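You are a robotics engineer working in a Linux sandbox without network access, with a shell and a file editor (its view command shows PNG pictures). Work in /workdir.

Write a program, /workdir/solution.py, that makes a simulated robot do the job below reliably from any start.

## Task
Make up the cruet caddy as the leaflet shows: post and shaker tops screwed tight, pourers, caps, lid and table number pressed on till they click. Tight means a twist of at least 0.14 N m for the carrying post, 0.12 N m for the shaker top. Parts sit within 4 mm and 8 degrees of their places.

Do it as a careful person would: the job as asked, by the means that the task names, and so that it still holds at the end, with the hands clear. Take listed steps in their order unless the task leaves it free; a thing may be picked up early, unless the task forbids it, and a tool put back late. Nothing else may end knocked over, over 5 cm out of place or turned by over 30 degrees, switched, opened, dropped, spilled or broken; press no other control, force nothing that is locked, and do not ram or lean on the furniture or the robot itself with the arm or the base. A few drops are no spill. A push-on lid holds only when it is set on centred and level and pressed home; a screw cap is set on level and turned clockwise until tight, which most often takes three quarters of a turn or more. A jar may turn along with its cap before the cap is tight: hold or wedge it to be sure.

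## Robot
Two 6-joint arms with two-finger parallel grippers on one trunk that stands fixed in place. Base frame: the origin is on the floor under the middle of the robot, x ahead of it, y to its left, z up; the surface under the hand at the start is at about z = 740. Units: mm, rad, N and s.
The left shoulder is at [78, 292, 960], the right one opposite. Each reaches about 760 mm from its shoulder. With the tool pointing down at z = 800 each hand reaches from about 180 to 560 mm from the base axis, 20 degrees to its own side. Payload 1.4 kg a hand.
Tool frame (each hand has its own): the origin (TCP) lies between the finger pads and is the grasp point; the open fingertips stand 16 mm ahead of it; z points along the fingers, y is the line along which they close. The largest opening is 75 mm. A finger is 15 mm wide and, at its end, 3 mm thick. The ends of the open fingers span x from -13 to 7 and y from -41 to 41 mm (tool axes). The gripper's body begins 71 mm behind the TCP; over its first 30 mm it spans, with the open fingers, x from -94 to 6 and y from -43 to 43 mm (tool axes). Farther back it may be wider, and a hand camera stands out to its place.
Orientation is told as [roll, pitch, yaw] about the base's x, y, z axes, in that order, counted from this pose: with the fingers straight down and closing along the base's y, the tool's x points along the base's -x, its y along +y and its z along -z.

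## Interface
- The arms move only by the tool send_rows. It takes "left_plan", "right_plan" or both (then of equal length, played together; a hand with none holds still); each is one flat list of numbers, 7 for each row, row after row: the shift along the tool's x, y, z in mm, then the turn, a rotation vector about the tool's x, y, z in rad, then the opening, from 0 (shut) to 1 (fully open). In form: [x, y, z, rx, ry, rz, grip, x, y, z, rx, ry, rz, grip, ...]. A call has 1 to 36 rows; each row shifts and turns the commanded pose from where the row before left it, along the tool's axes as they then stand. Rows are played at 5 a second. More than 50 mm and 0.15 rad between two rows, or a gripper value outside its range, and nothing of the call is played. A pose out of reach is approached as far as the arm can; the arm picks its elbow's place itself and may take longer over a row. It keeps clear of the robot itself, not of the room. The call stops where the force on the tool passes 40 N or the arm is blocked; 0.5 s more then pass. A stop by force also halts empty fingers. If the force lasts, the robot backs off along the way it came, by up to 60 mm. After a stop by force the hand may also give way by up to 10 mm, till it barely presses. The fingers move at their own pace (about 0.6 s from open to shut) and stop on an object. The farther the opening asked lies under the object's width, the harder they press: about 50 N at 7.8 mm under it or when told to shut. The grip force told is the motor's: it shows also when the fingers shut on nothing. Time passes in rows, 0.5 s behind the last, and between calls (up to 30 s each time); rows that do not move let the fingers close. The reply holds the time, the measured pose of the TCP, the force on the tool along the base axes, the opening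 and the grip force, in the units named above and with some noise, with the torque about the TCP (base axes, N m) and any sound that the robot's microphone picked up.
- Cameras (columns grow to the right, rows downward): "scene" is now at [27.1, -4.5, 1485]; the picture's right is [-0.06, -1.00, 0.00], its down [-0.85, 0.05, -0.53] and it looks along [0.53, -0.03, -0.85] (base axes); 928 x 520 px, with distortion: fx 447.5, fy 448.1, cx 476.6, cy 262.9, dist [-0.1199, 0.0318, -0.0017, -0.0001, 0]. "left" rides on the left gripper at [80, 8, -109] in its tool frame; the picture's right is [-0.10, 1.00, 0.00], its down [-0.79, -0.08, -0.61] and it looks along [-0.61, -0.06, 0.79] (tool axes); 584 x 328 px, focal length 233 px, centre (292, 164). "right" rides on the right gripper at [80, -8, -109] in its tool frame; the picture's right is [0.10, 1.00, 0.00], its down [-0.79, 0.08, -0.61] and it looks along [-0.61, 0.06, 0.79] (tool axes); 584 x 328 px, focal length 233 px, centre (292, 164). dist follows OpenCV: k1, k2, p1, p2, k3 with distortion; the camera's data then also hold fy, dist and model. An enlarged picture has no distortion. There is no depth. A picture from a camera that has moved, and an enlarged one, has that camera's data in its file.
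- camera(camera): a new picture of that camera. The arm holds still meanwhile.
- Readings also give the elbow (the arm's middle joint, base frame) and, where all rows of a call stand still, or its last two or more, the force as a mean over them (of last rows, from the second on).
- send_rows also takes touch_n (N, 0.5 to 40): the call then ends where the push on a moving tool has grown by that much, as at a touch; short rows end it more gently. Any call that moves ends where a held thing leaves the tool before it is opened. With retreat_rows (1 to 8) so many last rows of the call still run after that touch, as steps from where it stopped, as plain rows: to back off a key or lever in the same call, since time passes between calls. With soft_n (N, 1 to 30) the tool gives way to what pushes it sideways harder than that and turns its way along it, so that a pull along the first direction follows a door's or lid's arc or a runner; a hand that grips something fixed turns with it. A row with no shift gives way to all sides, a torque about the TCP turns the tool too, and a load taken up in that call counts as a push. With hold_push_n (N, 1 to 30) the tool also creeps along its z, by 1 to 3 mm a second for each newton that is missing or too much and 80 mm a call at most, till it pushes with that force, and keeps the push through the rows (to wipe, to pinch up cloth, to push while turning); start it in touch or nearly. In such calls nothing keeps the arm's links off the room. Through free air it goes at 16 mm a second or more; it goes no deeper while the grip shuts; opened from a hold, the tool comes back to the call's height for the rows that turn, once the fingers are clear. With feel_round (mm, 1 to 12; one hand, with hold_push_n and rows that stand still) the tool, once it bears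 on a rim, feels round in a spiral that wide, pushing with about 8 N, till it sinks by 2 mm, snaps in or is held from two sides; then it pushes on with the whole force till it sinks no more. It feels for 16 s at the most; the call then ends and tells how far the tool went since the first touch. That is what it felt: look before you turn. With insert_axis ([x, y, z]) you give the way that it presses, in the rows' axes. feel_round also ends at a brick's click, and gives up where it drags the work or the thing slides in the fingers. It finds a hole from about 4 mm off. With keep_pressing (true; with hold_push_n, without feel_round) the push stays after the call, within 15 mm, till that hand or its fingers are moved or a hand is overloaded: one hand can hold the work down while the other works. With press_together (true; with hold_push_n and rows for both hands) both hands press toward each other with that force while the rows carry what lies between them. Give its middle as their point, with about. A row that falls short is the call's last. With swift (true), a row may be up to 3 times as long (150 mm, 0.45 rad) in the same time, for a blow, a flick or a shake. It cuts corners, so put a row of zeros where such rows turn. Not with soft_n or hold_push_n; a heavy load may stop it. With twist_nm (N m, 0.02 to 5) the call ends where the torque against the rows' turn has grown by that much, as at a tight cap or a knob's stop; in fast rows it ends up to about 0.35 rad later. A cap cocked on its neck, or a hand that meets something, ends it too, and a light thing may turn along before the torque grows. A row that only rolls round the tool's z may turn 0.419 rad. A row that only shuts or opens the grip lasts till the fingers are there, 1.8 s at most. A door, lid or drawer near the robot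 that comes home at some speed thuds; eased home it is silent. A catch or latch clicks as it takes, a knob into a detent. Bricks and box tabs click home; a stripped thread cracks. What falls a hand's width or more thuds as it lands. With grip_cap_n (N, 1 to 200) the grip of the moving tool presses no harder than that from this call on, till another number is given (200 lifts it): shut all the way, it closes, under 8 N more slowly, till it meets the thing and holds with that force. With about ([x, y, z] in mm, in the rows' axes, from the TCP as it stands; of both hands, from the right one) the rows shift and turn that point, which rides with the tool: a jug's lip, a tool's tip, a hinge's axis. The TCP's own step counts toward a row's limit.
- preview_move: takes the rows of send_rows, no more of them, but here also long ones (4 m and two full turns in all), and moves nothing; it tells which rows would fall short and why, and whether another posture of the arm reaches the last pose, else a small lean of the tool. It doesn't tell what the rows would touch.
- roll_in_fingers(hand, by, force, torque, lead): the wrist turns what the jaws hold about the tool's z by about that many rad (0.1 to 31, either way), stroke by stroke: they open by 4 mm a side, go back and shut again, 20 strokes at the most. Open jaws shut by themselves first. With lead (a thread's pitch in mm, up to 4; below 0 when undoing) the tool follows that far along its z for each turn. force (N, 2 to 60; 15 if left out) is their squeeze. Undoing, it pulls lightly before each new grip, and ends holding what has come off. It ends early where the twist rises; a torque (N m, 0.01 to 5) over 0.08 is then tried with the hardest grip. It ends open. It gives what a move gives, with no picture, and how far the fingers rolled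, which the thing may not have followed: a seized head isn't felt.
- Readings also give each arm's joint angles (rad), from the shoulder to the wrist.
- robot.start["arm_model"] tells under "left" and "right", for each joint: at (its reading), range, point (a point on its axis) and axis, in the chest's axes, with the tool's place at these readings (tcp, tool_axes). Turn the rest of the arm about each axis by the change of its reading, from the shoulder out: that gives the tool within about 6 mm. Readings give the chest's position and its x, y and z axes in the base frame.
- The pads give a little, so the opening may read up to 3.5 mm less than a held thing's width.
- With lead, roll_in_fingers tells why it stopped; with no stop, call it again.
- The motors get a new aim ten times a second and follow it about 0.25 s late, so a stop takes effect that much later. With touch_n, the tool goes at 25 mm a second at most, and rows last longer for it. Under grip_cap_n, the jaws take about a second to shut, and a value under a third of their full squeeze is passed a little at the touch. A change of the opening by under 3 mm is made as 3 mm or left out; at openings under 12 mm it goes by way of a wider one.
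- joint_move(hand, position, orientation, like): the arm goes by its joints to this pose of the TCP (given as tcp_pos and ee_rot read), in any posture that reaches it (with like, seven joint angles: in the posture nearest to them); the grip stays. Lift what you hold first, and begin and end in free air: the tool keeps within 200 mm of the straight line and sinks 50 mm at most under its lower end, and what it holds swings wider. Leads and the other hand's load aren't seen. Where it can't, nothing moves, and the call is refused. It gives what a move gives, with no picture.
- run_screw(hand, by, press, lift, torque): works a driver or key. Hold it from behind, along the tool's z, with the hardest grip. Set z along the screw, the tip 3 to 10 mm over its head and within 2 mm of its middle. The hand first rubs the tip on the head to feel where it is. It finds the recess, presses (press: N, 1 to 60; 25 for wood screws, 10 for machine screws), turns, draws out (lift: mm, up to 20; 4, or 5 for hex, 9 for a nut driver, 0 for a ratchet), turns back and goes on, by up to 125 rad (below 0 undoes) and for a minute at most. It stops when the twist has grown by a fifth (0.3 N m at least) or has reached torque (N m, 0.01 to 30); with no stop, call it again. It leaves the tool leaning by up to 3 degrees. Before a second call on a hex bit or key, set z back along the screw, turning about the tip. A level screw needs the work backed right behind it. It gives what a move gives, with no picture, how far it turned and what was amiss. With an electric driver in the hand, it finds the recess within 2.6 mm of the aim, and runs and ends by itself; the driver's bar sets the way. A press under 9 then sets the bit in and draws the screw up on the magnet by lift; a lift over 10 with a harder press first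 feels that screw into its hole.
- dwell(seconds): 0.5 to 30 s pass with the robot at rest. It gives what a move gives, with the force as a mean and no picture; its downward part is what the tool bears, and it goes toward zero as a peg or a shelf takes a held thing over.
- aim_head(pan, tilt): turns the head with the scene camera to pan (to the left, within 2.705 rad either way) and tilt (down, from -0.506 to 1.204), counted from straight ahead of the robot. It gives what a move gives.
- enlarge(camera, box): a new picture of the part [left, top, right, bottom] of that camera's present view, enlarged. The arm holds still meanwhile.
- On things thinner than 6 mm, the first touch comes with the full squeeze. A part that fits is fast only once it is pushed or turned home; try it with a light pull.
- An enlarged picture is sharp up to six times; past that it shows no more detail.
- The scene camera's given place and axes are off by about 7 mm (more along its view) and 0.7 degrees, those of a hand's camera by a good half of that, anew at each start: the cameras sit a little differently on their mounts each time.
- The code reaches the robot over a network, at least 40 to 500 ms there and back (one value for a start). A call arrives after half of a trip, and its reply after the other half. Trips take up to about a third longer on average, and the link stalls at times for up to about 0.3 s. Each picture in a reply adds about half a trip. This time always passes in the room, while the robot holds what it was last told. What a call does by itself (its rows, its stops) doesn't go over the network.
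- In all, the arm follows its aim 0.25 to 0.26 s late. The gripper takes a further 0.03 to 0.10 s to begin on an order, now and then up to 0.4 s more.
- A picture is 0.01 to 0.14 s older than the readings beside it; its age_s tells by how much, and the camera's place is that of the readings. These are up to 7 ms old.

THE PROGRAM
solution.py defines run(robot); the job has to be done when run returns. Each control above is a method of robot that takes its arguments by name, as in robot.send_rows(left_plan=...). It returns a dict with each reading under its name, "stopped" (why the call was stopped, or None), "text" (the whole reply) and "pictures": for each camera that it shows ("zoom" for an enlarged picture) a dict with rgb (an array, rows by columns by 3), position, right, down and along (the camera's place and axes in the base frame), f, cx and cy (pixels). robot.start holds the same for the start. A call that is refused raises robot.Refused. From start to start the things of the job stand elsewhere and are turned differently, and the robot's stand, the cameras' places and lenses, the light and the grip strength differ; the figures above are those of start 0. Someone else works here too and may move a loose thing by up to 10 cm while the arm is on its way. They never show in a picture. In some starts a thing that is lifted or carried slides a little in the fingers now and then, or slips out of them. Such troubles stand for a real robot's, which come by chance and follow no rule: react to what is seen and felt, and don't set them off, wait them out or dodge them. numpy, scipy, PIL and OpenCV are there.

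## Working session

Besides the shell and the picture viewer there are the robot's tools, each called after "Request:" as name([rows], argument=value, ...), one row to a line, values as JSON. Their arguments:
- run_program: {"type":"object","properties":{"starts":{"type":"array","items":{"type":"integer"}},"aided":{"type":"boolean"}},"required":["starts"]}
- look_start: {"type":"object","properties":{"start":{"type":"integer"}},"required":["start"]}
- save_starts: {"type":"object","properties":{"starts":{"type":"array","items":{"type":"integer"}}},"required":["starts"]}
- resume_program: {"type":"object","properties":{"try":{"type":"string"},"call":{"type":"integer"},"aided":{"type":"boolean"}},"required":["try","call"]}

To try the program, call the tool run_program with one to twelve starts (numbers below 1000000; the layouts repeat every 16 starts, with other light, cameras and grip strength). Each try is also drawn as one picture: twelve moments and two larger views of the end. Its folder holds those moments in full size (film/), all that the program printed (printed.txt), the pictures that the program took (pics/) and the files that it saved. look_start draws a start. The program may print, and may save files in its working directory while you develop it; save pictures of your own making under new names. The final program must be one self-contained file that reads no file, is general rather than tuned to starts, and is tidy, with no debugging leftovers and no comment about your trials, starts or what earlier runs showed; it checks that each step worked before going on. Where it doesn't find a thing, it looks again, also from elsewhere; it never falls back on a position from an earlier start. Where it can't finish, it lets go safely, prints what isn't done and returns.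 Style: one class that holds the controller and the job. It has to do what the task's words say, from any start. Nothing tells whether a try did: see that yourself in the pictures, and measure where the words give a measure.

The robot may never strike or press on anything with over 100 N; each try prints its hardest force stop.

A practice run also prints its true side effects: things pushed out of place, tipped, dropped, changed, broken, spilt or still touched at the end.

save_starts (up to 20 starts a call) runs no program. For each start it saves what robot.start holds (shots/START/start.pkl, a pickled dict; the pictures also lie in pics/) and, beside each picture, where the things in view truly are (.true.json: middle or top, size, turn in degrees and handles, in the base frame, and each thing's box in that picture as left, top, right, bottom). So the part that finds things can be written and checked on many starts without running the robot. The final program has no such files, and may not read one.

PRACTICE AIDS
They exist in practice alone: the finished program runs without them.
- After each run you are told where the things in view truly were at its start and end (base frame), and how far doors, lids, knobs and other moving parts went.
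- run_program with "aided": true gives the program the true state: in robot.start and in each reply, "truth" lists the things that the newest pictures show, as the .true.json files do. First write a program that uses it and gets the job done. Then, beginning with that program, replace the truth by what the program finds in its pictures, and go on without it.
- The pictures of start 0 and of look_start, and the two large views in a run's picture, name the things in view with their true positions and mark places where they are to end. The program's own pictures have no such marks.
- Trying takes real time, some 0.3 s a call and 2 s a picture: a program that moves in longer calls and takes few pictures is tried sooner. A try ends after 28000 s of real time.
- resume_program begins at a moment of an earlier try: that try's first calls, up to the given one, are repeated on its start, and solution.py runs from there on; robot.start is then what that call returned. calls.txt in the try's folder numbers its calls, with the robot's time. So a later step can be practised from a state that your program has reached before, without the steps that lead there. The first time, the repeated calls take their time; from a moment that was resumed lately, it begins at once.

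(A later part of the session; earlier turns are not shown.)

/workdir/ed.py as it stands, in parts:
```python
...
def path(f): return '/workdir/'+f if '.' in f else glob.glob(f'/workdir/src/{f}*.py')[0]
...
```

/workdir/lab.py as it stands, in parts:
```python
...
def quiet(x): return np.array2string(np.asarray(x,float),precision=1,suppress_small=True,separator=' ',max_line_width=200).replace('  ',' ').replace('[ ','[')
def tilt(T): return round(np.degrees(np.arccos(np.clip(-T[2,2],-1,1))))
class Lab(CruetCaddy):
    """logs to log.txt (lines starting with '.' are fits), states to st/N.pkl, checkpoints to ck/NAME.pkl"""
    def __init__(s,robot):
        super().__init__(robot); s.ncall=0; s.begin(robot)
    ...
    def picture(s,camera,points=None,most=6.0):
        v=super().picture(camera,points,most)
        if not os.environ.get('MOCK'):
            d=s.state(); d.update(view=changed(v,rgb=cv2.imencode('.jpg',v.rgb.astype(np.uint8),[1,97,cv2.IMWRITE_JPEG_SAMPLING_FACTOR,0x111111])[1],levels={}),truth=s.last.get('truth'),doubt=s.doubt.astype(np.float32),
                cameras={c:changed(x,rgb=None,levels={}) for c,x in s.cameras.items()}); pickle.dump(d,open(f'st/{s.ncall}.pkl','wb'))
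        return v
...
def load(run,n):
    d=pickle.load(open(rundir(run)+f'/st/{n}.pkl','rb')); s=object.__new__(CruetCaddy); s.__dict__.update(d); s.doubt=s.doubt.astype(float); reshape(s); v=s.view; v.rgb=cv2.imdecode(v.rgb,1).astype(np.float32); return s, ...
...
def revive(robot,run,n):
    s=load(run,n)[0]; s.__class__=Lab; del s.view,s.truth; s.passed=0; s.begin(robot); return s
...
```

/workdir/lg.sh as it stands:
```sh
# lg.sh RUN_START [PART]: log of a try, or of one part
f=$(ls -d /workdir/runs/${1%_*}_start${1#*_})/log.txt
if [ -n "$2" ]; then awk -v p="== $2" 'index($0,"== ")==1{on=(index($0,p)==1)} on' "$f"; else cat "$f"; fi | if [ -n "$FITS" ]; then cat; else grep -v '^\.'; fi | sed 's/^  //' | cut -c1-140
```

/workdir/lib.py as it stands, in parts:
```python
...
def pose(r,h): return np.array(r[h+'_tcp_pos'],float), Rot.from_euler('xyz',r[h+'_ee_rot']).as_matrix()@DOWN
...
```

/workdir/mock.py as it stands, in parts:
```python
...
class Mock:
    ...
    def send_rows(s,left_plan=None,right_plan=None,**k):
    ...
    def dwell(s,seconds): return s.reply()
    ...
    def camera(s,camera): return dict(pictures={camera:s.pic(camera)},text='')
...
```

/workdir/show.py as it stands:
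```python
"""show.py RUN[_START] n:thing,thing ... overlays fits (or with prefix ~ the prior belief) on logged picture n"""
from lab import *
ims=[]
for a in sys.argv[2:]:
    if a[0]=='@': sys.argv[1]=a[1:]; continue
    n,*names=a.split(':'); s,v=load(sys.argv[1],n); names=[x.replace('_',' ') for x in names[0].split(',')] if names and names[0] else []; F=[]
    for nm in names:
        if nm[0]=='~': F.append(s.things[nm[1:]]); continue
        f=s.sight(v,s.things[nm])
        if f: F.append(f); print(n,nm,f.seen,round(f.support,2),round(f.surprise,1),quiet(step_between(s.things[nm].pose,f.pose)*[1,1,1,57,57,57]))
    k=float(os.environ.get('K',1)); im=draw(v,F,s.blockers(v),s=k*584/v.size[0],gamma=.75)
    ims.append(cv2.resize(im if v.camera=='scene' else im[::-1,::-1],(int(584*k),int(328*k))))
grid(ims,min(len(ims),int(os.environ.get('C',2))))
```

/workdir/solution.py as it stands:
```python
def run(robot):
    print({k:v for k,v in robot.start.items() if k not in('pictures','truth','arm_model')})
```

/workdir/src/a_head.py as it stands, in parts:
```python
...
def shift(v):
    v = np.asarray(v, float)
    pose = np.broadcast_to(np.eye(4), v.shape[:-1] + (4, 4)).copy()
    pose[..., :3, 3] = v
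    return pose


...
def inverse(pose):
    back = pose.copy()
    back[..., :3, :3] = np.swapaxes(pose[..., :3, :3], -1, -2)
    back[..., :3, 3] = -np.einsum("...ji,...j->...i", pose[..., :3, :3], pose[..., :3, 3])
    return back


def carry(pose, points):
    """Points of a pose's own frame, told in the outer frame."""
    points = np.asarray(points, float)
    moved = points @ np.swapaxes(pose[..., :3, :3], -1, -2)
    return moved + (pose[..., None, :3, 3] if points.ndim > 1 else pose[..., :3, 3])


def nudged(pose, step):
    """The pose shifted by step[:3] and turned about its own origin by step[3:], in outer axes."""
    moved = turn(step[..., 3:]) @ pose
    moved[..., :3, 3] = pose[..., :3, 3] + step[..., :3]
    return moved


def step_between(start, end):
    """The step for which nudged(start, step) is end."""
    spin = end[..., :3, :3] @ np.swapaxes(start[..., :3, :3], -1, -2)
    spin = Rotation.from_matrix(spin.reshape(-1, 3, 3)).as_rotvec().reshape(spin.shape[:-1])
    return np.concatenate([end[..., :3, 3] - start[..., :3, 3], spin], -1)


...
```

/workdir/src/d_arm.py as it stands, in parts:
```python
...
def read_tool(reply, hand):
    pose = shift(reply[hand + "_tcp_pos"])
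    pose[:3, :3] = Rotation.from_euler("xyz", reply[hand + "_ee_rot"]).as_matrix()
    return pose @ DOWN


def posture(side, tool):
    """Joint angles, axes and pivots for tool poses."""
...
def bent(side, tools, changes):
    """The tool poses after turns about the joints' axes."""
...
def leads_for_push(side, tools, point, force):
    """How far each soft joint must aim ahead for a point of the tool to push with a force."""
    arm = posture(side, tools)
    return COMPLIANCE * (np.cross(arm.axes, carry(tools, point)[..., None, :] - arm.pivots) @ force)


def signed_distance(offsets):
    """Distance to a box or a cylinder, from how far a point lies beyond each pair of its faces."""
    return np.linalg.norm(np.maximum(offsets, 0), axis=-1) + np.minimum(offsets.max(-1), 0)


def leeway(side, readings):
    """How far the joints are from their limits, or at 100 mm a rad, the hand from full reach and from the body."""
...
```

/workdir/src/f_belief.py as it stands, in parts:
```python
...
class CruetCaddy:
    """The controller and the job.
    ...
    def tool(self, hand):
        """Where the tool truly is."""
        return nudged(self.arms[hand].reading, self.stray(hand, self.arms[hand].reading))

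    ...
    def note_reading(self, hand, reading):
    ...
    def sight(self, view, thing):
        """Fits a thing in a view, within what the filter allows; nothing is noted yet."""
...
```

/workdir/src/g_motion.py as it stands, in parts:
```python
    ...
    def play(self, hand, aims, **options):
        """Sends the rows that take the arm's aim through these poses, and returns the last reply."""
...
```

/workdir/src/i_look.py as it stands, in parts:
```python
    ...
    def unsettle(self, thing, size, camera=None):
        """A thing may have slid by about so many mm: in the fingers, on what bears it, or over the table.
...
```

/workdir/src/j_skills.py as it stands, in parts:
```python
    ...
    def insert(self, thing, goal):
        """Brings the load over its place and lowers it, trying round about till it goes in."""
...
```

Request:
resume_program(try="052_start82", call=1273, aided=true)

```text
start 82: the program ran to its end; ended at 1774 s after 0 calls; force stops 0; side effects: cruet top0 is still touched; picture: runs/053_start82/film.png
truly, at the start (base frame, mm): cruet caddy block middle [485.0, 182.0, 761.0], turned -114.0 degrees; ceramic oil cruet middle [729.0, 405.0, 796.0], turned -94.0 degrees; ceramic vinegar cruet middle [578.0, 400.0, 796.0], turned 150.0 degrees; salt shaker middle [691.0, 111.0, 771.0], turned 3.0 degrees; pepper shaker middle [502.0, 409.0, 771.0], turned -22.0 degrees; toothpick pot middle [373.0, 484.0, 774.0], turned 133.0 degrees; napkin pack middle [326.0, -41.0, 782.0], turned 35.0 degrees; tapas menu middle [605.0, -128.0, 806.0], turned -95.0 degrees; carrying post middle [595.0, -378.0, 818.0], turned -111.0 degrees; table number middle [329.0, -133.0, 752.0], turned 101.0 degrees; steel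 pourer middle [470.0, -128.0, 751.0], turned -69.0 degrees; pourer cap middle [388.0, -187.0, 747.0], turned -101.0 degrees; steel pourer middle [470.0, -333.0, 751.0], turned 89.0 degrees; shaker top middle [675.0, 202.0, 749.0], turned -6.0 degrees; shaker top middle [315.0, 296.0, 749.0], turned -152.0 degrees; toothpick pot lid middle [735.0, 239.0, 755.0], turned 13.0 degrees
truly, at the end (base frame, mm): cruet caddy block middle [435.0, 195.0, 761.0], turned -129.0 degrees; ceramic oil cruet middle [490.0, 248.0, 808.0], turned -164.0 degrees; ceramic vinegar cruet middle [395.0, 132.0, 808.0], turned -4.0 degrees; salt shaker middle [440.0, 285.0, 783.0], turned -82.0 degrees; pepper shaker middle [347.0, 169.0, 783.0], turned -161.0 degrees; toothpick pot middle [394.0, 228.0, 786.0], turned 120.0 degrees; napkin pack middle [519.0, 201.0, 794.0], turned 51.0 degrees; tapas menu middle [447.0, 113.0, 814.0], turned -129.0 degrees; carrying post middle [441.0, 190.0, 844.0], turned -51.0 degrees; table number middle [441.0, 190.0, 919.0], turned 146.0 degrees; steel pourer middle [395.0, 132.0, 878.0], turned -43.0 degrees; pourer cap middle [395.0, 132.0, 901.0], turned 151.0 degrees; steel pourer middle [490.0, 248.0, 878.0], turned -78.0 degrees; pourer cap middle [489.0, 248.0, 902.0], turned 106.0 degrees; shaker top middle [347.0, 169.0, 817.0], turned -55.0 degrees; shaker top middle [315.0, 296.0, 749.0], turned -152.0 degrees
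{'stopped': None, 'text': "clock: 1773.7\nleft_tcp_pos: [342.6, 171.4, 819.4]\nleft_ee_rot: [0.031, -0.811, 0.339]\nleft_force: [-1.4, -1.8, 15.9]\nleft_torque: [-0.05, -0.09, 0.09]\nleft_width: 33.1\nleft_grip_force: 57.8\nleft_joint angles: [0.688, 0.145, 0.0, 2.517, 0.012, 2.26, 0.869]\nleft_elbow: [105.1, 263.1, 1221.1]\nleft hand out of reach, approached as far as the arm can: row 8 (row 8: the arm would meet the robot's body; short by 3.0 mm and 0.07 rad)\nright_tcp_pos: [129.1, -559.9, 1002.4]\nright_ee_rot: [-0.002, 0.0, -1.318]\nright_force: [-0.6, 0.5, -0.2]\nright_torque: [0.0, 0.01, -0.04]\nright_width: 23.8\nright_grip_force: 0.1\nright_joint angles: [-1.311, 0.157, 0.0, 1.566, 1.417, 1.573, 0.007]\nright_elbow: [76.1, -358.9, 1220.9]\nleft joints allow a turn about the tool's z of: [0.0, -1.222]\nchest position: [-0.4, -0.1, 960.1]\nchest axes: [[1.0, 0.0, 0.0002], [0.0, 1.0, 0.0001], [-0.0002, -0.0001, 1.0]]\nhead pan, tilt: [0.0, 0.922]", 'clock': 1773.7, 'left_tcp_pos': [342.6, 171.4, 819.4], 'left_ee_rot': [0.031, -0.811, 0.339], 'left_force': [-1.4, -1.8, 15.9], 'left_torque': [-0.05, -0.09, 0.09], 'left_width': 33.1, 'left_grip_force': 57.8, 'left_joint angles': [0.688, 0.145, 0.0, 2.517, 0.012, 2.26, 0.869], 'left_elbow': [105.1, 263.1, 1221.1], 'left hand out of reach, approached as far as the arm can': "row 8 (row 8: the arm would meet the robot's body; short by 3.0 mm and 0.07 rad)", 'right_tcp_pos': [129.1, -559.9, 1002.4], 'right_ee_rot': [-0.002, 0.0, -1.318], 'right_force': [-0.6, 0.5, -0.2], 'right_torque': [0.0, 0.01, -0.04], 'right_width': 23.8, 'right_grip_force': 0.1, 'right_joint angles': [-1.311, 0.157, 0.0, 1.566, 1.417, 1.573, 0.007], 'right_elbow': [76.1, -358.9, 1220.9], "left joints allow a turn about the tool's z of": [0.0, -1.222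], 'chest position': [-0.4, -0.1, 960.1], 'chest axes': [[1.0, 0.0, 0.0002], [0.0, 1.0, 0.0001], [-0.0002, -0.0001, 1.0]], 'head pan, tilt': [0.0, 0.922]}
```

```bash
cd /workdir
cat > tmp/t.py <<'EOT'
from lab import *
r=read_tool({'left_tcp_pos':[342.6,171.4,819.4],'left_ee_rot':[0.031,-0.811,0.339]},'left')
aim=bent(1,r,leads_for_push(1,r,PINCH,-12*Z))
for T in r,aim:
    P=posture(1,T); print(quiet(P.angles*57.3),P.stretch,leeway(1,T)); print(quiet(T[:3,3]),quiet(P.pivots)); 
    x,y,z=carry(T,HAND_CORNERS[:,:3]).T
    print(quiet(np.c_[x,y,z]))
    print(quiet(signed_distance(np.stack([x - 150, np.abs(y) - 430, z - 870], -1))-HAND_CORNERS[:,3]), quiet(signed_distance(np.stack([np.hypot(x - 60, y - 300) - 60, z - 1040], -1))-HAND_CORNERS[:,3]))
EOT
./py tmp/t.py; grep -l "preview_move" runs/*/solution.py tmp/*.py *.py | head
```

```text
[39.4  8.2 144.2  0.7 129.5 49.8] 216.5052890306233 0.14270380380013137
[342.6 171.4 819.4] [[60.  300.  960. ]
 [75.5 287.3 960. ]
 [104.7 263.4 1221.3]
 [233.4 157.8 1031.8]
 [259.2 136.5 965.8]
 [259.2 136.5 965.8]]
[[355.7 138.6 929.7]
 [332.4 200.3 931.1]
 [307.7 121.6 876.1]
 [284.3 183.3 877.5]
 [360.4 140.8 813.1]
 [335.6 206.3 814.6]
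 [205.3 119. 841.8]
 [259.2 136.5 965.8]]
[167.2 145.4 110.8 87.5 176.4 151.6 14.3 86.3] [229.9 183.1 198.2 145.9 245.9 197.1 131.1 138.7]
[39.4  9. 144.9  5.8 124.5 49.8] 213.74925705427924 -0.09868784825241278
[315.8 176.2 801.5] [[60.  300.  960. ]
 [75.5 287.3 960. ]
 [107.4 261.1 1220.7]
 [232.4 158.6 1027.1]
 [252.2 142.3 957.7]
 [252.2 142.3 957.7]]
[[342.9 141.6 908.7]
 [322.1 204. 913.8]
 [287.3 126.9 862.1]
 [266.5 189.3 867.2]
 [331.5 145.2 792.6]
 [309.4 211.4 798. ]
 [181.1 128.1 842.2]
 [252.2 142.3 957.7]]
[149.7 130.6 90.3 69.5 147.5 125.4 -9.9 75.7] [217.2 172.1 178.7 127.3 218.5 170.7 109.3 129.7]
runs/005_start8/solution.py
runs/020_start0/solution.py
runs/021_start0/solution.py
```

```bash
cd /workdir; cat > solution.py <<'EOT'
import sys; sys.path.insert(0,'/workdir')
from lab import *
def run(robot):
    def go(tag,rows,**k):
        r=robot.send_rows(left_plan=[float(v) for row in rows for v in row],**k); T=read_tool(r,'left')
        print(tag,r['clock'],r['stopped'],quiet(T[:3,3]),quiet(posture(1,T).angles*57.3),round(float(leeway(1,T)),2),[(k,v) for k,v in r.items() if 'reach' in k or 'short' in k]); return T
    def world(T,v,g=.6): return [*(T[:3,:3].T@np.array(v,float)),0,0,0,g]
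    T=go('open',[[0,0,0,0,0,0,.6]])
    T=go('up',[world(T,[5,0,8])]*4)
    T=go('in&out',[world(T,[-15,0,0])]*6+[world(T,[15,0,0])]*6)
    T=go('zero',[[0,0,0,0,0,0,.6]]*2)
    T=go('in',[world(T,[-15,0,0])]*6)
    T=go('zero',[[0,0,0,0,0,0,.6]]*2)
    T=go('out30',[world(T,[15,0,0])]*2)
    T=go('up',[world(T,[0,0,20])]*6)
    T=go('roll',[[0,0,0,0,0,.14,.6]]*14+[[0,0,0,0,0,-.14,.6]]*14)
    T=go('roll',[[0,0,0,0,0,.14,.6]]*14)
    T=go('back',[[0,0,0,0,0,-.14,.6]]*2)
    T=go('roll',[[0,0,0,0,0,-.14,.6]]*34)
    T=go('back',[[0,0,0,0,0,.14,.6]]*2)
EOT
```

```text
(no output)
```

Request:
resume_program(try="052_start82", call=1273, aided=true)

```text
start 82: the program ran to its end; ended at 1801 s after 13 calls; force stops 0; side effects: none; picture: runs/054_start82/film.png
truly, at the start (base frame, mm): cruet caddy block middle [485.0, 182.0, 761.0], turned -114.0 degrees; ceramic oil cruet middle [729.0, 405.0, 796.0], turned -94.0 degrees; ceramic vinegar cruet middle [578.0, 400.0, 796.0], turned 150.0 degrees; salt shaker middle [691.0, 111.0, 771.0], turned 3.0 degrees; pepper shaker middle [502.0, 409.0, 771.0], turned -22.0 degrees; toothpick pot middle [373.0, 484.0, 774.0], turned 133.0 degrees; napkin pack middle [326.0, -41.0, 782.0], turned 35.0 degrees; tapas menu middle [605.0, -128.0, 806.0], turned -95.0 degrees; carrying post middle [595.0, -378.0, 818.0], turned -111.0 degrees; table number middle [329.0, -133.0, 752.0], turned 101.0 degrees; steel pourer middle [470.0, -128.0, 751.0], turned -69.0 degrees; pourer cap middle [388.0, -187.0, 747.0], turned -101.0 degrees; steel pourer middle [470.0, -333.0, 751.0], turned 89.0 degrees; shaker top middle [675.0, 202.0, 749.0], turned -6.0 degrees; shaker top middle [315.0, 296.0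, 749.0], turned -152.0 degrees; toothpick pot lid middle [735.0, 239.0, 755.0], turned 13.0 degrees
truly, at the end (base frame, mm): cruet caddy block middle [435.0, 195.0, 761.0], turned -129.0 degrees; ceramic oil cruet middle [490.0, 248.0, 808.0], turned -164.0 degrees; ceramic vinegar cruet middle [395.0, 132.0, 808.0], turned -4.0 degrees; pepper shaker middle [347.0, 169.0, 783.0], turned -160.0 degrees; toothpick pot middle [394.0, 228.0, 786.0], turned 120.0 degrees; napkin pack middle [519.0, 201.0, 794.0], turned 51.0 degrees; tapas menu middle [447.0, 113.0, 814.0], turned -129.0 degrees; carrying post middle [441.0, 190.0, 844.0], turned -51.0 degrees; table number middle [441.0, 190.0, 919.0], turned 146.0 degrees; steel pourer middle [395.0, 132.0, 878.0], turned -43.0 degrees; pourer cap middle [395.0, 132.0, 901.0], turned 151.0 degrees; pourer cap middle [489.0, 248.0, 902.0], turned 106.0 degrees; shaker top middle [347.0, 169.0, 817.0], turned -55.0 degrees; shaker top middle [315.0, 296.0, 749.0], turned -152.0 degrees; toothpick pot lid middle [735.0, 239.0, 755.0], turned 13.0 degrees
open 1774.8 None [320.4 173.4 804.9] [39.3  8.8 144.4  5.4 124.7 49.5] -0.06 []
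up 1776.2 None [338. 175. 833.4] [36.4  5.7 138.8 12.9 123.2 46.1] 0.12 []
in&out 1777.7 None [293.2 173.2 833.5] [43.1 -0.8 145.1 17. 125.1 53.3] -0.32 [('left hand out of reach, approached as far as the arm can', "row 4 (row 4: the arm would meet the robot's body; short by 13.0 mm and 0.0 rad)")]
zero 1778.8 None [293.1 173.2 833.5] [43.1 -0.9 145.2 16.9 125.  53.2] -0.32 []
in 1779.6 None [293.1 173.3 833.5] [43.1 -0.9 145.2 16.9 125.  53.2] -0.32 [('left hand out of reach, approached as far as the arm can', "row 1 (row 1: the arm would meet the robot's body; short by 15.0 mm and 0.0 rad)")]
zero 1780.7 None [293.1 173.3 833.5] [43.1 -0.9 145.2 16.9 125.  53.2] -0.32 []
out30 1781.7 None [321.2 176.7 833.5] [38.5  3.1 141.6 14.1 124.1 48.4] -0.05 []
up 1783.6 None [323.2 175.9 952.7] [38.4 -9.3 122.9 44.7 124.  47.9] 0.75 []
roll 1789.8 None [322.1 175.5 953.8] [38.7 -9.2 122.5 45.5 124.4 48.4] 0.74 []
roll 1793.3 None [320.3 175.5 952.7] [51.7 -2. 125.  45. 127.5 -48.2] 0.75 []
back 1794.5 None [320.8 175.8 953.8] [50.2 -1.6 122.9 45.3 127.4 -34.7] 0.74 []
roll 1799.5 None [321.2 177.6 952.3] [36.8 -21. 135.2 43.2 123.1 117.4] 0.0 [('left hand out of reach, approached as far as the arm can', 'row 22 (row 22: joint 6 at its end (1 is at the shoulder); short by 1.0 mm and 0.14 rad)')]
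back 1800.6 None [320.9 176.9 953.4] [35.9 -19.1 132.3 43.6 122.7 100.8] 0.29 []
```

```bash
cd /workdir; cat > tmp/t.py <<'EOT'
from lab import *
import glob
N=sorted(int(f.split('/')[-1][:-4]) for f in glob.glob('runs/052_start80/st/*.pkl'))
for n in N:
    if 1300<n<1350:
        s,v=load('052_80',n); a=s.arms['right']; P=posture(-1,a.reading); t=s.things.get('top 1')
        print(n,v.camera[0],quiet(a.reading[:3,3]),'a-r',quiet(step_between(a.reading,a.aim)*[1,1,1,57,57,57]),'q',quiet(P.angles*57.3),round(P.stretch),'w',a.width,t and quiet((inverse(s.tool('right'))@t.pose@shift(12.5*Z))[:3,3]))
EOT
./py tmp/t.py | cut -c1-170; sed -n '1314,1340p' runs/052_start80/calls.txt | tr '\n' ';'; echo;  FITS=1 ./lg.sh 052_80 'top 1' | awk '/arc /{c++} c==1' | head -40;  ./lg.sh 052_80 'cap 2' | head -20
```

```text
1307 l [128.7 -560.3 998.3] a-r [0.3 0.6 0.9 0.2 -0.1 0.3] q [75.2 9.4 90.3 80.7 90.  0.1] 405 w 22.2 [585. 482.4 150.4]
1308 l [128.7 -560.3 998.3] a-r [0.3 0.6 0.9 0.2 -0.1 0.3] q [75.2 9.4 90.3 80.7 90.  0.1] 405 w 22.2 [585. 482.4 150.4]
1309 s [128.7 -560.3 998.3] a-r [0.3 0.6 0.9 0.2 -0.1 0.3] q [75.2 9.4 90.3 80.7 90.  0.1] 405 w 22.2 [584.6 482.4 150.3]
1312 r [504.7 26.1 858.4] a-r [0.6 0.9 -2.4 -0.2 0.3 0.5] q [-32.5 47.8 68.5 33.5 110.8 34.3] 459 w 45.3 [10. -1.7 47.5]
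1313 r [504.7 26. 858.4] a-r [0.6 1. -2.4 -0.2 0.3 0.5] q [-32.5 47.8 68.5 33.5 110.8 34.3] 458 w 45.3 [9.9 -1.7 47.6]
1315 r [511.2 36.3 837.2] a-r [2.2 1.1 -1.1 -0.1 -0.2 -0.3] q [-33.1 51.5 66.8 30.8 110.6 33.6] 462 w 45.3 [5.8 1.2 23.4]
1318 r [515.2 40.3 824.2] a-r [0.6 0.7 -0.9 0.  0.  0.3] q [-31.1 64.8 43.2 52.4 121.7 55.4] 499 w 45.3 [-1. -0.9 10.1]
1319 r [515.2 40.2 824. ] a-r [0.6 0.8 -0.7 0. -0.  0.3] q [-31.1 64.9 43.2 52.4 121.7 55.4] 499 w 45.3 [-1.3 -0.9 10. ]
1331 r [517.6 41. 824.1] a-r [0.7 0.3 -1.3 0.  0.1 0.4] q [-31.  65.8 41.4 53.2 121.7 55.4] 501 w 45.0 [-0.4 -0.9 9.8]
1332 r [516.8 40.5 823. ] a-r [1.5 0.8 -0.2 0.1 -0.2 0.4] q [-31.  65.9 41.4 53.4 121.7 55.4] 501 w 45.0 [-1.5 -1.7 9.2]
1341 r [129. -559.9 1001.5] a-r [-0.8 2.4 -0.6 0.2 0. -0.4] q [74.8 9.3 89.7 81.3 89.5 -0.1] 407 w 44.7 [583.8 486.9 147.9]
1342 r [129. -559.9 1001.5] a-r [-0.8 2.4 -0.6 0.2 0. -0.4] q [74.8 9.3 89.7 81.3 89.5 -0.1] 407 w 44.7 [583.7 486.9 148. ]
1343 s [129. -559.9 1001.5] a-r [-0.8 2.4 -0.6 0.2 0. -0.4] q [74.8 9.3 89.7 81.3 89.5 -0.1] 407 w 44.7 [583.7 486.9 148. ]
1345 l [129.3 -558.9 1001.2] a-r [-1.1 1.3 -0.3 0.2 0.2 -0.4] q [74.8 9.1 90. 81.2 89.6 -0.2] 406 w 44.7 [599.2 486.9 149.3]
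1346 l [129.3 -558.9 1001.2] a-r [-1.1 1.3 -0.3 0.2 0.2 -0.4] q [74.8 9.1 90. 81.2 89.6 -0.2] 406 w 44.7 [599.2 486.8 149.2]
1347 s [129.3 -558.9 1001.2] a-r [-1.1 1.3 -0.3 0.2 0.2 -0.4] q [74.8 9.1 90. 81.2 89.6 -0.2] 406 w 44.7 [599. 485.9 147.9]
1349 l [129.4 -558.9 1001.2] a-r [-1.2 1.3 -0.3 0.2 0.2 -0.4] q [74.8 9.1 90. 81.2 89.6 -0.2] 406 w 44.7 [599. 485.8 147.8]
1314 1816.0 s send_rows;1315 1816.2 s enlarge;1316 1818.1 s send_rows;1317 1820.0 s send_rows;1318 1820.1 s camera;1319 1820.3 s enlarge;1320 1821.6 s send_rows;1321 1822.4 s send_rows;1322 1823.2 s send_rows;1323 1824.1 s send_rows;1324 1824.9 s send_rows;1325 1826.5 s send_rows;1326 1828.7 s send_rows;1327 1833.8 s send_rows;1328 1835.9 s send_rows;1329 1836.9 s send_rows;1330 1840.8 s send_rows;1331 1840.9 s camera;1332 1841.1 s enlarge;1333 1842.2 s send_rows;1334 1843.1 s send_rows;1335 1843.9 s send_rows;1336 1845.1 s send_rows;1337 1846.2 s send_rows;1338 1847.0 s send_rows;1339 1853.4 s send_rows;1340 1857.9 s send_rows;
#1309 arc right 95deg tilt 40
. #1312 r hidden block
. #1312 r hidden stand
. #1313 r top 1: n192 sup 0.72 sur 2 size 0 d[-1.6 -1.2 0.6 -0.3 0.3 0. ]
. #1315 r top 1: n321 sup 0.70 sur 1 size 0 d[0.1 0.8 -0.7 0.4 0.1 0. ]
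. #1318 r hidden block
. #1319 r top 1: n212 sup 0.72 sur 2 size 3 d[3.5 0.2 0.5 0.6 0.1 0.1]
#1327 twist 0.2 f12 to 95  M0.09 F[-4.3, -2.6, 18.1]
. #1331 r hidden block
. #1332 r top 1: n241 sup 0.71 sur 0 size 0 d[0.7 -0.9 -0.1 0.1 0.1 -0. ]
#1337 RECOVER the fingers missed the top 1
. #1341 r hidden block
. #1342 r hidden top 1
. #1343 s top 1: n233 sup 0.79 sur 7 size 12 d[1.8 13.  -4.7 -14.5 -1.6 -9.8]
#1343 s MOVED top 1 [-0.9 12.7 -0.9 -14.5 -1.6 -9.8]
. #1345 l block: n115 sup 0.86 sur 2 size 0 d[-0.3 -2.7 -0.4 -0.2 -0. -0.1]
. #1346 l top 1: n217 sup 0.84 sur 2 size 0 d[-1.8 -1.1 3. -0.1 1.1 2. ]
. #1347 s top 1: n232 sup 0.78 sur 1 size 0 d[-0.2 -0.1 0.4 -0.1 0.3 -0.3]
. #1349 l hidden block
. #1350 l top 1: n174 sup 0.84 sur 0 size 0 d[-0.3 -0.1 0.8 0.1 -0.3 -1.6]
. #1351 s hidden top 1
#1351 inspected top 1 off[9.1 8.7 0.5] 15deg true-est[2.1 2.9 -0.1] tilt 14
#1351 RECOVER the top 1 does not sit in its place
. #1360 s top 1: n181 sup 0.79 sur 0 size 1 d[0.1 -0.2 0.1 -0.2 -0.2 -1. ]
#1360 move top 1 cost 3.0 left place  from[510.  67.7] tilt 14 z14
. #1362 l hidden block
. #1362 l hidden stand
. #1363 l top 1: n100 sup 0.84 sur 0 size 0 d[-0.1 0.8 0.5 -0.  0.  0.1]
. #1365 l top 1: n132 sup 0.86 sur 4 size 0 d[-0.6 -0.8 0.6 -0.1 -0.2 0.8]
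#1367 grip w33.3
. #1369 l top 1: n106 sup 0.84 sur 3 size 0 d[-0.2 -1.5 0.2 -0.2 0.4 -0.1]
#1369 move top 1 cost 2.3 left place  
. #1371 l hidden block
. #1372 l pepper: n176 sup 0.78 sur 11 size 3 d[-1.6 -2.9 5.7 3.4 -5.5 -0. ]
. #1372 l top 1: n161 sup 0.87 sur 0 size 1 d[-0.2 0.1 -0.1 0.3 0.2 0. ]
#1373 s NOT SEEN pepper n367 sup 0.35 sur 13
. #1373 s hidden top 1
. #1377 l hidden block
. #1378 l pepper: n194 sup 0.83 sur 13 size 0 d[-1.8 -0.4 3.6 0.2 0.1 -0.1]
. #1378 l top 1: n173 sup 0.87 sur 0 size 0.5 d[-0.2 -0. -0.3 0.3 0.3 0. ]
== cap 2 #915 clock 1255 real 1786
#924 move cap 2 cost 2.4 right place  from[484.8 -251.4] tilt 10 z9
#933 grip w32.1
#933 RECOVER the fingers missed the cap 2
#954 s detected cap 2 [475.9 -245.5 747.1] axis [0.2 1. -0. ] true-est[2.1 3.5 -0.1] tilt 90
#954 scan scene: found ['cap 2'] missing []
#954 move cap 2 cost 3.7 right place  from[473.9 -254.3] tilt 20 z9
#957 r detected cap 2 [475.8 -245.7 747.1] axis [0.2 1. -0. ] true-est[2.2 3.7 -0.1] tilt 90
#957 scan right: found ['cap 2'] missing []
#963 grip w11.4
#965 move cap 2 cost 2.3 right place  
#989 lowered left 2.6 F[0.4, 0.7, 3.7] off[0.8 0.4 0.6] 1deg tilt 71
#992 pressed 8: peak 11.1 went[0.1 -0.2 1. ]
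#998 inspected cap 2 off[0.3 -0.1 -0.5] 1deg true-est[1.2 1.5 1. ] tilt 0
#1011 lowered left 8.1 F[2.1, -1.0, 10.5]  tilt 10
#1014 heard snap
#1015 pressed 32: peak 18.6 went[-0.2 0.2 0.4]
#1021 inspected cap 2 off[-0. -0.1 -0.1] 0deg true-est[2.1 1.9 -0.8] tilt 0
```

```bash
cd /workdir; grep -B1 "fingers missed" runs/0{4,5}*/log.txt | grep "grip w" | cut -c1-90; cat > solution.py <<'EOT'
import sys; sys.path.insert(0,'/workdir')
import numpy as np
def run(robot):
    t=robot.start['clock']; out=[]
    for i in range(110):
        for g in (0,.45):
            r=robot.send_rows(right_plan=[0,0,0,0,0,0,g]); out.append((g,round(r['clock']-t,1),r['right_width'],r['right_grip_force'])); t=r['clock']
    o=np.array(out)
    for g in (0,.45):
        a=o[o[:,0]==g][1:]; print(g,np.percentile(a[:,1:],[0,50,100],axis=0).T.tolist(),'odd',a[np.abs(a[:,2]-np.median(a[:,2]))>1][:6,1:].tolist())
EOT
```

```text
runs/047_start38/log.txt-  #58 grip w45.6
runs/047_start38/log.txt-  #78 grip w46.2
runs/047_start38/log.txt-  #99 grip w45.7
runs/047_start38/log.txt-  #118 grip w45.6
runs/047_start38/log.txt-  #179 grip w46.4
runs/047_start38/log.txt-  #213 grip w45.7
runs/047_start38/log.txt-  #233 grip w21.9
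runs/047_start38/log.txt-  #255 grip w21.9
runs/047_start38/log.txt-  #289 grip w21.9
runs/047_start38/log.txt-  #311 grip w21.9
runs/047_start38/log.txt-  #331 grip w21.9
runs/047_start38/log.txt-  #353 grip w21.9
runs/047_start38/log.txt-  #371 grip w21.9
runs/047_start38/log.txt-  #391 grip w21.9
runs/047_start38/log.txt-  #409 grip w21.9
runs/047_start38/log.txt-  #428 grip w40.0
runs/047_start38/log.txt-  #445 grip w40.0
runs/047_start38/log.txt-  #462 grip w40.0
runs/047_start38/log.txt-  #479 grip w40.0
runs/047_start38/log.txt-  #496 grip w40.0
runs/047_start38/log.txt-  #513 grip w40.0
runs/047_start38/log.txt-  #532 grip w40.0
runs/047_start38/log.txt-  #550 grip w40.0
runs/047_start38/log.txt-  #568 grip w40.0
runs/047_start38/log.txt-  #618 grip w40.0
runs/047_start38/log.txt-  #773 grip w24.0
runs/047_start38/log.txt-  #811 grip w40.3
runs/047_start38/log.txt-  #862 grip w41.0
runs/047_start38/log.txt-  #904 grip w41.0
runs/052_start80/log.txt-  #933 grip w32.1
```

Request:
run_program(starts=[80,82], aided=true)

```text
start 80: the program ran to its end; ended at 233 s after 220 calls; force stops 0; side effects: none; picture: runs/055_start80/film.png
truly, at the start (base frame, mm): cruet caddy block middle [440.0, 117.0, 761.0], turned -3.0 degrees; ceramic oil cruet middle [513.0, 350.0, 796.0], turned -136.0 degrees; ceramic vinegar cruet middle [651.0, 146.0, 796.0], turned 83.0 degrees; salt shaker middle [507.0, 520.0, 771.0], turned -100.0 degrees; pepper shaker middle [668.0, 269.0, 771.0], turned -124.0 degrees; toothpick pot middle [326.0, 256.0, 774.0], turned 72.0 degrees; napkin pack middle [679.0, 76.0, 782.0], turned -168.0 degrees; tapas menu middle [675.0, -120.0, 806.0], turned -117.0 degrees; carrying post middle [557.0, -383.0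, 818.0], turned -91.0 degrees; table number middle [333.0, -435.0, 752.0], turned 167.0 degrees; steel pourer middle [480.0, -51.0, 751.0], turned -61.0 degrees; pourer cap middle [489.0, -239.0, 747.0], turned 79.0 degrees; steel pourer middle [662.0, -255.0, 751.0], turned 69.0 degrees; pourer cap middle [344.0, -281.0, 747.0], turned 25.0 degrees; shaker top middle [517.0, 242.0, 749.0], turned -98.0 degrees; shaker top middle [339.0, 440.0, 749.0], turned 41.0 degrees
truly, at the end (base frame, mm): cruet caddy block middle [440.0, 117.0, 761.0], turned -3.0 degrees; ceramic oil cruet middle [513.0, 350.0, 796.0], turned -136.0 degrees; ceramic vinegar cruet middle [651.0, 146.0, 796.0], turned 83.0 degrees; salt shaker middle [507.0, 520.0, 771.0], turned -100.0 degrees; pepper shaker middle [668.0, 269.0, 771.0], turned -124.0 degrees; toothpick pot middle [326.0, 256.0, 774.0], turned 72.0 degrees; napkin pack middle [679.0, 76.0, 782.0], turned -168.0 degrees; tapas menu middle [675.0, -120.0, 806.0], turned -117.0 degrees; carrying post middle [557.0, -383.0, 818.0], turned -91.0 degrees; table number middle [333.0, -435.0, 752.0], turned 167.0 degrees; steel pourer middle [480.0, -51.0, 751.0], turned -61.0 degrees; pourer cap middle [489.0, -239.0, 747.0], turned 79.0 degrees; steel pourer middle [662.0, -255.0, 751.0], turned 69.0 degrees; pourer cap middle [344.0, -281.0, 747.0], turned 25.0 degrees; shaker top middle [517.0, 242.0, 749.0], turned -98.0 degrees; shaker top middle [339.0, 440.0, 749.0], turned 41.0 degrees
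0 [[1.0, 1.0, 1.5], [0.0, 0.0, 0.0], [37.9, 38.5, 39.5]] odd []
0.45 [[1.0, 1.0, 1.5], [33.9, 33.9, 33.9], [0.0, 0.1, 0.2]] odd []

start 82: the program ran to its end; ended at 237 s after 220 calls; force stops 0; side effects: none; picture: runs/055_start82/film.png
truly, at the start (base frame, mm): cruet caddy block middle [485.0, 182.0, 761.0], turned -114.0 degrees; ceramic oil cruet middle [729.0, 405.0, 796.0], turned -94.0 degrees; ceramic vinegar cruet middle [578.0, 400.0, 796.0], turned 150.0 degrees; salt shaker middle [691.0, 111.0, 771.0], turned 3.0 degrees; pepper shaker middle [502.0, 409.0, 771.0], turned -22.0 degrees; toothpick pot middle [373.0, 484.0, 774.0], turned 133.0 degrees; napkin pack middle [326.0, -41.0, 782.0], turned 35.0 degrees; tapas menu middle [605.0, -128.0, 806.0], turned -95.0 degrees; carrying post middle [595.0, -378.0, 818.0], turned -111.0 degrees; table number middle [329.0, -133.0, 752.0], turned 101.0 degrees; steel pourer middle [470.0, -128.0, 751.0], turned -69.0 degrees; pourer cap middle [388.0, -187.0, 747.0], turned -101.0 degrees; steel pourer middle [470.0, -333.0, 751.0], turned 89.0 degrees; shaker top middle [675.0, 202.0, 749.0], turned -6.0 degrees; shaker top middle [315.0, 296.0, 749.0], turned -152.0 degrees; toothpick pot lid middle [735.0, 239.0, 755.0], turned 13.0 degrees
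truly, at the end (base frame, mm): cruet caddy block middle [485.0, 182.0, 761.0], turned -114.0 degrees; ceramic oil cruet middle [729.0, 405.0, 796.0], turned -94.0 degrees; ceramic vinegar cruet middle [578.0, 400.0, 796.0], turned 150.0 degrees; salt shaker middle [691.0, 111.0, 771.0], turned 3.0 degrees; pepper shaker middle [502.0, 409.0, 771.0], turned -22.0 degrees; toothpick pot middle [373.0, 484.0, 774.0], turned 133.0 degrees; napkin pack middle [326.0, -41.0, 782.0], turned 35.0 degrees; tapas menu middle [605.0, -128.0, 806.0], turned -95.0 degrees; carrying post middle [595.0, -378.0, 818.0], turned -111.0 degrees; table number middle [329.0, -133.0, 752.0], turned 101.0 degrees; steel pourer middle [470.0, -128.0, 751.0], turned -69.0 degrees; pourer cap middle [388.0, -187.0, 747.0], turned -101.0 degrees; steel pourer middle [470.0, -333.0, 751.0], turned 89.0 degrees; shaker top middle [675.0, 202.0, 749.0], turned -6.0 degrees; shaker top middle [315.0, 296.0, 749.0], turned -152.0 degrees; toothpick pot lid middle [735.0, 239.0, 755.0], turned 13.0 degrees
0 [[1.0, 1.1, 1.4], [0.0, 0.0, 0.0], [43.9, 44.5, 45.2]] odd []
0.45 [[1.0, 1.1, 1.4], [33.8, 33.8, 33.8], [0.0, 0.1, 0.2]] odd []
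```

```bash
cd /workdir
cat > solution.py <<'EOT'
import sys; sys.path.insert(0,'/workdir')
import cv2
def run(robot):
    def p(r): print({k[6:]:v for k,v in r.items() if k.startswith('right_') and k[6:] in('tcp_pos','force','width','grip_force')},r['clock'],r['stopped'],[v for k,v in r.items() if 'reach' in k])
    p(robot.start)
    p(robot.send_rows(right_plan=[0]*7))
    ims=[robot.camera(camera='right')['pictures']['right']['rgb']]
    p(robot.dwell(seconds=.5)); ims.append(robot.camera(camera='right')['pictures']['right']['rgb'])
    p(robot.send_rows(right_plan=[0]*7)); 
    import numpy as np; cv2.imwrite('two.png',np.hstack(ims)[...,::-1])
EOT
```

```text
(no output)
```

Request:
resume_program(try="052_start80", call=1335, aided=true)

```text
start 80: the program ran to its end; ended at 1848 s after 5 calls; force stops 0; side effects: cruet top0 is still touched; picture: runs/056_start80/film.png
truly, at the start (base frame, mm): cruet caddy block middle [440.0, 117.0, 761.0], turned -3.0 degrees; ceramic oil cruet middle [513.0, 350.0, 796.0], turned -136.0 degrees; ceramic vinegar cruet middle [651.0, 146.0, 796.0], turned 83.0 degrees; salt shaker middle [507.0, 520.0, 771.0], turned -100.0 degrees; pepper shaker middle [668.0, 269.0, 771.0], turned -124.0 degrees; toothpick pot middle [326.0, 256.0, 774.0], turned 72.0 degrees; napkin pack middle [679.0, 76.0, 782.0], turned -168.0 degrees; tapas menu middle [675.0, -120.0, 806.0], turned -117.0 degrees; carrying post middle [557.0, -383.0, 818.0], turned -91.0 degrees; table number middle [333.0, -435.0, 752.0], turned 167.0 degrees; steel pourer middle [480.0, -51.0, 751.0], turned -61.0 degrees; pourer cap middle [489.0, -239.0, 747.0], turned 79.0 degrees; steel pourer middle [662.0, -255.0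, 751.0], turned 69.0 degrees; pourer cap middle [344.0, -281.0, 747.0], turned 25.0 degrees; shaker top middle [517.0, 242.0, 749.0], turned -98.0 degrees; shaker top middle [339.0, 440.0, 749.0], turned 41.0 degrees
truly, at the end (base frame, mm): cruet caddy block middle [440.0, 116.0, 761.0], turned -2.0 degrees; ceramic oil cruet middle [365.0, 126.0, 808.0], turned 166.0 degrees; ceramic vinegar cruet middle [516.0, 122.0, 808.0], turned 25.0 degrees; salt shaker middle [363.0, 65.0, 783.0], turned -138.0 degrees; pepper shaker middle [511.0, 64.0, 786.0], turned 99.0 degrees; toothpick pot middle [439.0, 62.0, 786.0], turned -12.0 degrees; napkin pack middle [386.0, 180.0, 794.0], turned 177.0 degrees; tapas menu middle [500.0, 170.0, 814.0], turned 178.0 degrees; carrying post middle [440.0, 124.0, 844.0], turned -31.0 degrees; table number middle [440.0, 124.0, 919.0], turned -73.0 degrees; steel pourer middle [516.0, 122.0, 878.0], turned -134.0 degrees; pourer cap middle [365.0, 126.0, 901.0], turned -152.0 degrees; steel pourer middle [365.0, 126.0, 878.0], turned -108.0 degrees; pourer cap middle [516.0, 122.0, 901.0], turned -118.0 degrees; shaker top middle [512.0, 73.0, 818.0], turned 153.0 degrees; shaker top middle [339.0, 440.0, 749.0], turned 41.0 degrees
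{'tcp_pos': [519.2, 41.4, 823.3], 'force': [-1.0, 0.2, -1.4], 'width': 45.0, 'grip_force': 0.0} 1843.9 None []
{'tcp_pos': [521.0, 42.1, 826.8], 'force': [3.3, 1.3, 1.4], 'width': 0.0, 'grip_force': 33.6} 1845.1 None []
{'tcp_pos': [521.0, 42.1, 826.8], 'force': [3.2, -0.1, 2.0], 'width': 0.0, 'grip_force': 34.1} 1846.5 None []
{'tcp_pos': [521.0, 42.1, 826.8], 'force': [3.0, 1.4, 1.4], 'width': 0.0, 'grip_force': 33.6} 1847.5 None []
```

```bash
cd /workdir; ls runs/056_start80 runs/056_start80/pics; K=1 C=2 ./py show.py 052_80 1319:top_1,pepper 1331:top_1,pepper 1332:top_1,pepper >/dev/null; ./py -c "
import cv2,numpy as np
a=cv2.imread('runs/056_start80/two.png'); print(a.shape)" ; K=1 C=3 ./py show.py 052_80 1319:top_1,pepper 1331:top_1,pepper 1332:top_1,pepper; python3 -c "
import cv2,numpy as np
a=cv2.imread('runs/056_start80/two.png'); b=cv2.imread('tmp/a.png'); b=cv2.resize(b,(a.shape[1]*4//3,b.shape[0]*a.shape[1]*4//3//b.shape[1])); a=cv2.resize(a,None,fx=4/3,fy=4/3)[:,:b.shape[1]]; cv2.imwrite('tmp/b.png',np.vstack([b[:,:a.shape[1]],a]))"
```

```text
runs/056_start80:
calls.txt
film
film.png
pics
printed.txt
solution.py
two.png

runs/056_start80/pics:
1395_right.json
1395_right.png
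1397_right.json
1397_right.png
(328, 1168, 3)
1319 top 1 213 0.71 14.2 [3.5 -0.1 0.5 0.3 0.  0. ]
1319 pepper 259 0.82 10.9 [3.5 1.7 -0.3 0.4 0.  0.2]
1331 top 1 98 0.71 18.0 [-4. -0.5 -7.2 -0.1 0.7 -0.2]
1331 pepper 101 0.71 17.4 [-3.2 -3.4 -5.4 0.2 0.1 -0.4]
1332 top 1 241 0.72 0.2 [0.7 -1. -0.1 0.1 0.1 -0. ]
1332 pepper 251 0.83 5.0 [1.4 2.4 -0.8 0.7 0.5 0.2]
```

View /workdir/tmp/b.png

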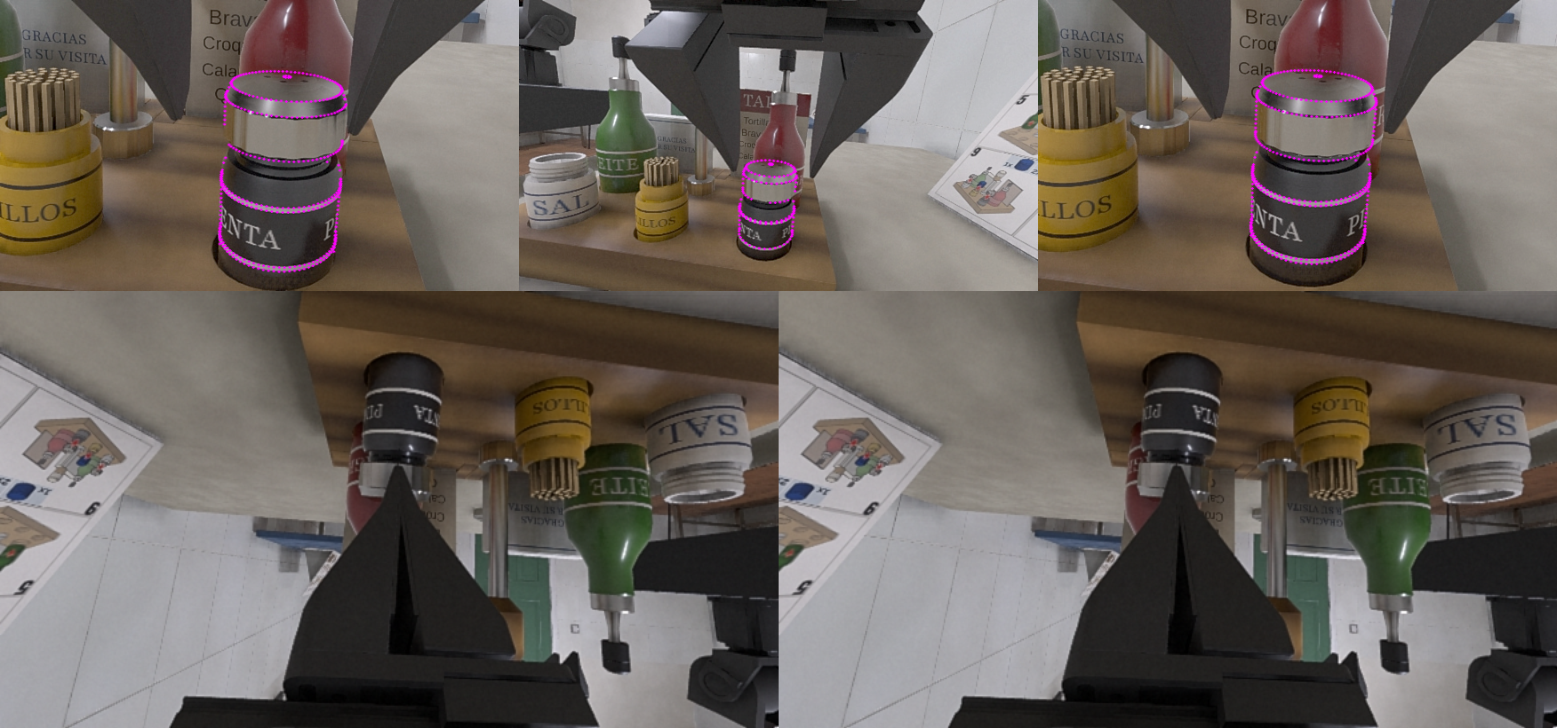

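```bash
cd /workdir; cat > solution.py <<'EOT'
import sys; sys.path.insert(0,'/workdir')
from lab import *
def run(robot):
    s=revive(robot,'052_80',1332); h='right'; a=s.arms[h]; s.note_reading(h,read_tool(robot.start,h)); t=s.things['top 1']; a.aim=nudged(a.reading,np.array([1,.5,-.5,0,0,0]))
    def burst(tag,n=10):
        V=[CruetCaddy.picture(s,h) for i in range(n)]; out=[]
        for v in V:
            d=s.doubt.copy(); s.unsettle(t,6,h); f=s.sight(v,t); s.doubt=d
            out.append(quiet(step_between(t.pose,f.pose)[:3]) if f else '-')
        print(tag,quiet(a.reading[:3,3]),round(posture(-1,a.reading).stretch),*out)
    burst('now')
    for k,d in enumerate([(-2,0,1),(2,1,0),(-4,-3,0),(-8,-6,6),(-15,-10,10)]):
        s.play(h,[nudged(a.aim,np.r_[d,0,0,0])]); burst(str(d),6)
EOT
```

```text
(no output)
```

Request:
resume_program(try="052_start80", call=1335, aided=true)

```text
start 80: the program ran to its end; ended at 1861 s after 45 calls; force stops 0; side effects: none; picture: runs/057_start80/film.png
truly, at the start (base frame, mm): cruet caddy block middle [440.0, 117.0, 761.0], turned -3.0 degrees; ceramic oil cruet middle [513.0, 350.0, 796.0], turned -136.0 degrees; ceramic vinegar cruet middle [651.0, 146.0, 796.0], turned 83.0 degrees; salt shaker middle [507.0, 520.0, 771.0], turned -100.0 degrees; pepper shaker middle [668.0, 269.0, 771.0], turned -124.0 degrees; toothpick pot middle [326.0, 256.0, 774.0], turned 72.0 degrees; napkin pack middle [679.0, 76.0, 782.0], turned -168.0 degrees; tapas menu middle [675.0, -120.0, 806.0], turned -117.0 degrees; carrying post middle [557.0, -383.0, 818.0], turned -91.0 degrees; table number middle [333.0, -435.0, 752.0], turned 167.0 degrees; steel pourer middle [480.0, -51.0, 751.0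], turned -61.0 degrees; pourer cap middle [489.0, -239.0, 747.0], turned 79.0 degrees; steel pourer middle [662.0, -255.0, 751.0], turned 69.0 degrees; pourer cap middle [344.0, -281.0, 747.0], turned 25.0 degrees; shaker top middle [517.0, 242.0, 749.0], turned -98.0 degrees; shaker top middle [339.0, 440.0, 749.0], turned 41.0 degrees
truly, at the end (base frame, mm): cruet caddy block middle [440.0, 116.0, 761.0], turned -2.0 degrees; ceramic oil cruet middle [365.0, 126.0, 808.0], turned 166.0 degrees; ceramic vinegar cruet middle [516.0, 122.0, 808.0], turned 25.0 degrees; salt shaker middle [363.0, 65.0, 783.0], turned -138.0 degrees; pepper shaker middle [512.0, 60.0, 783.0], turned 108.0 degrees; toothpick pot middle [439.0, 62.0, 786.0], turned -12.0 degrees; napkin pack middle [386.0, 180.0, 794.0], turned 177.0 degrees; tapas menu middle [500.0, 170.0, 814.0], turned 178.0 degrees; carrying post middle [440.0, 124.0, 844.0], turned -31.0 degrees; table number middle [440.0, 124.0, 919.0], turned -73.0 degrees; steel pourer middle [516.0, 122.0, 878.0], turned -134.0 degrees; pourer cap middle [365.0, 126.0, 901.0], turned -152.0 degrees; steel pourer middle [365.0, 126.0, 878.0], turned -108.0 degrees; pourer cap middle [516.0, 122.0, 901.0], turned -118.0 degrees; shaker top middle [512.0, 60.0, 817.0], turned 164.0 degrees; shaker top middle [339.0, 440.0, 749.0], turned 41.0 degrees
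now [518.1 41.5 824.7] 503 [1.9 1.9 1.2] [2. 2.4 1.1] [2.1 2.6 0.9] [2.4 4.3 0.4] [2.4 4.7 0.3] [2.3 3.8 0.5] [2.6 5.7 -0.4] [2.4 4.8 -0.1] [2.4 4.8 -0.1] [2.2 4.3 0. ]
(-2, 0, 1) [516.2 41.4 825.8] 501 [1.2 4.1 0.4] [1. 3.1 0.7] [0.9 2.9 0.9] [1.1 3.7 0.5] [0.8 2.7 0.8] [1.3 5.3 -0. ]
(2, 1, 0) [519.1 42.4 828.8] 504 [1.6 3.2 0.3] [1.5 3. 0.4] [1.7 3.8 -0. ] [1.8 4.5 -0.2] [1.6 3.3 0.4] [1.8 4.2 0. ]
(-4, -3, 0) [515.1 39. 826.1] 499 [2. 3.9 1.4] [1.1 2.7 0.3] [1.1 1.6 0.7] [1.2 2.4 0.6] [1. 2.5 0.4] [1.2 2.8 0.6]
(-8, -6, 6) [506.  33.2 830.7] 491 [1.7 0.4 -9.1] [-0.7 4.4 -1. ] [-0.5 5.1 -1.4] [-0.7 4.7 -1.4] [-0.3 5.3 -1.5] [-0.7 5.5 -1.6]
(-15, -10, 10) [491.2 23. 841.5] 476 [0.4 2. 1.1] [0.4 1.8 0.7] [0.6 2.2 0.4] [0.7 3.1 0.1] [0.5 2.4 0.1] [1.1 4.1 -0.8]
```

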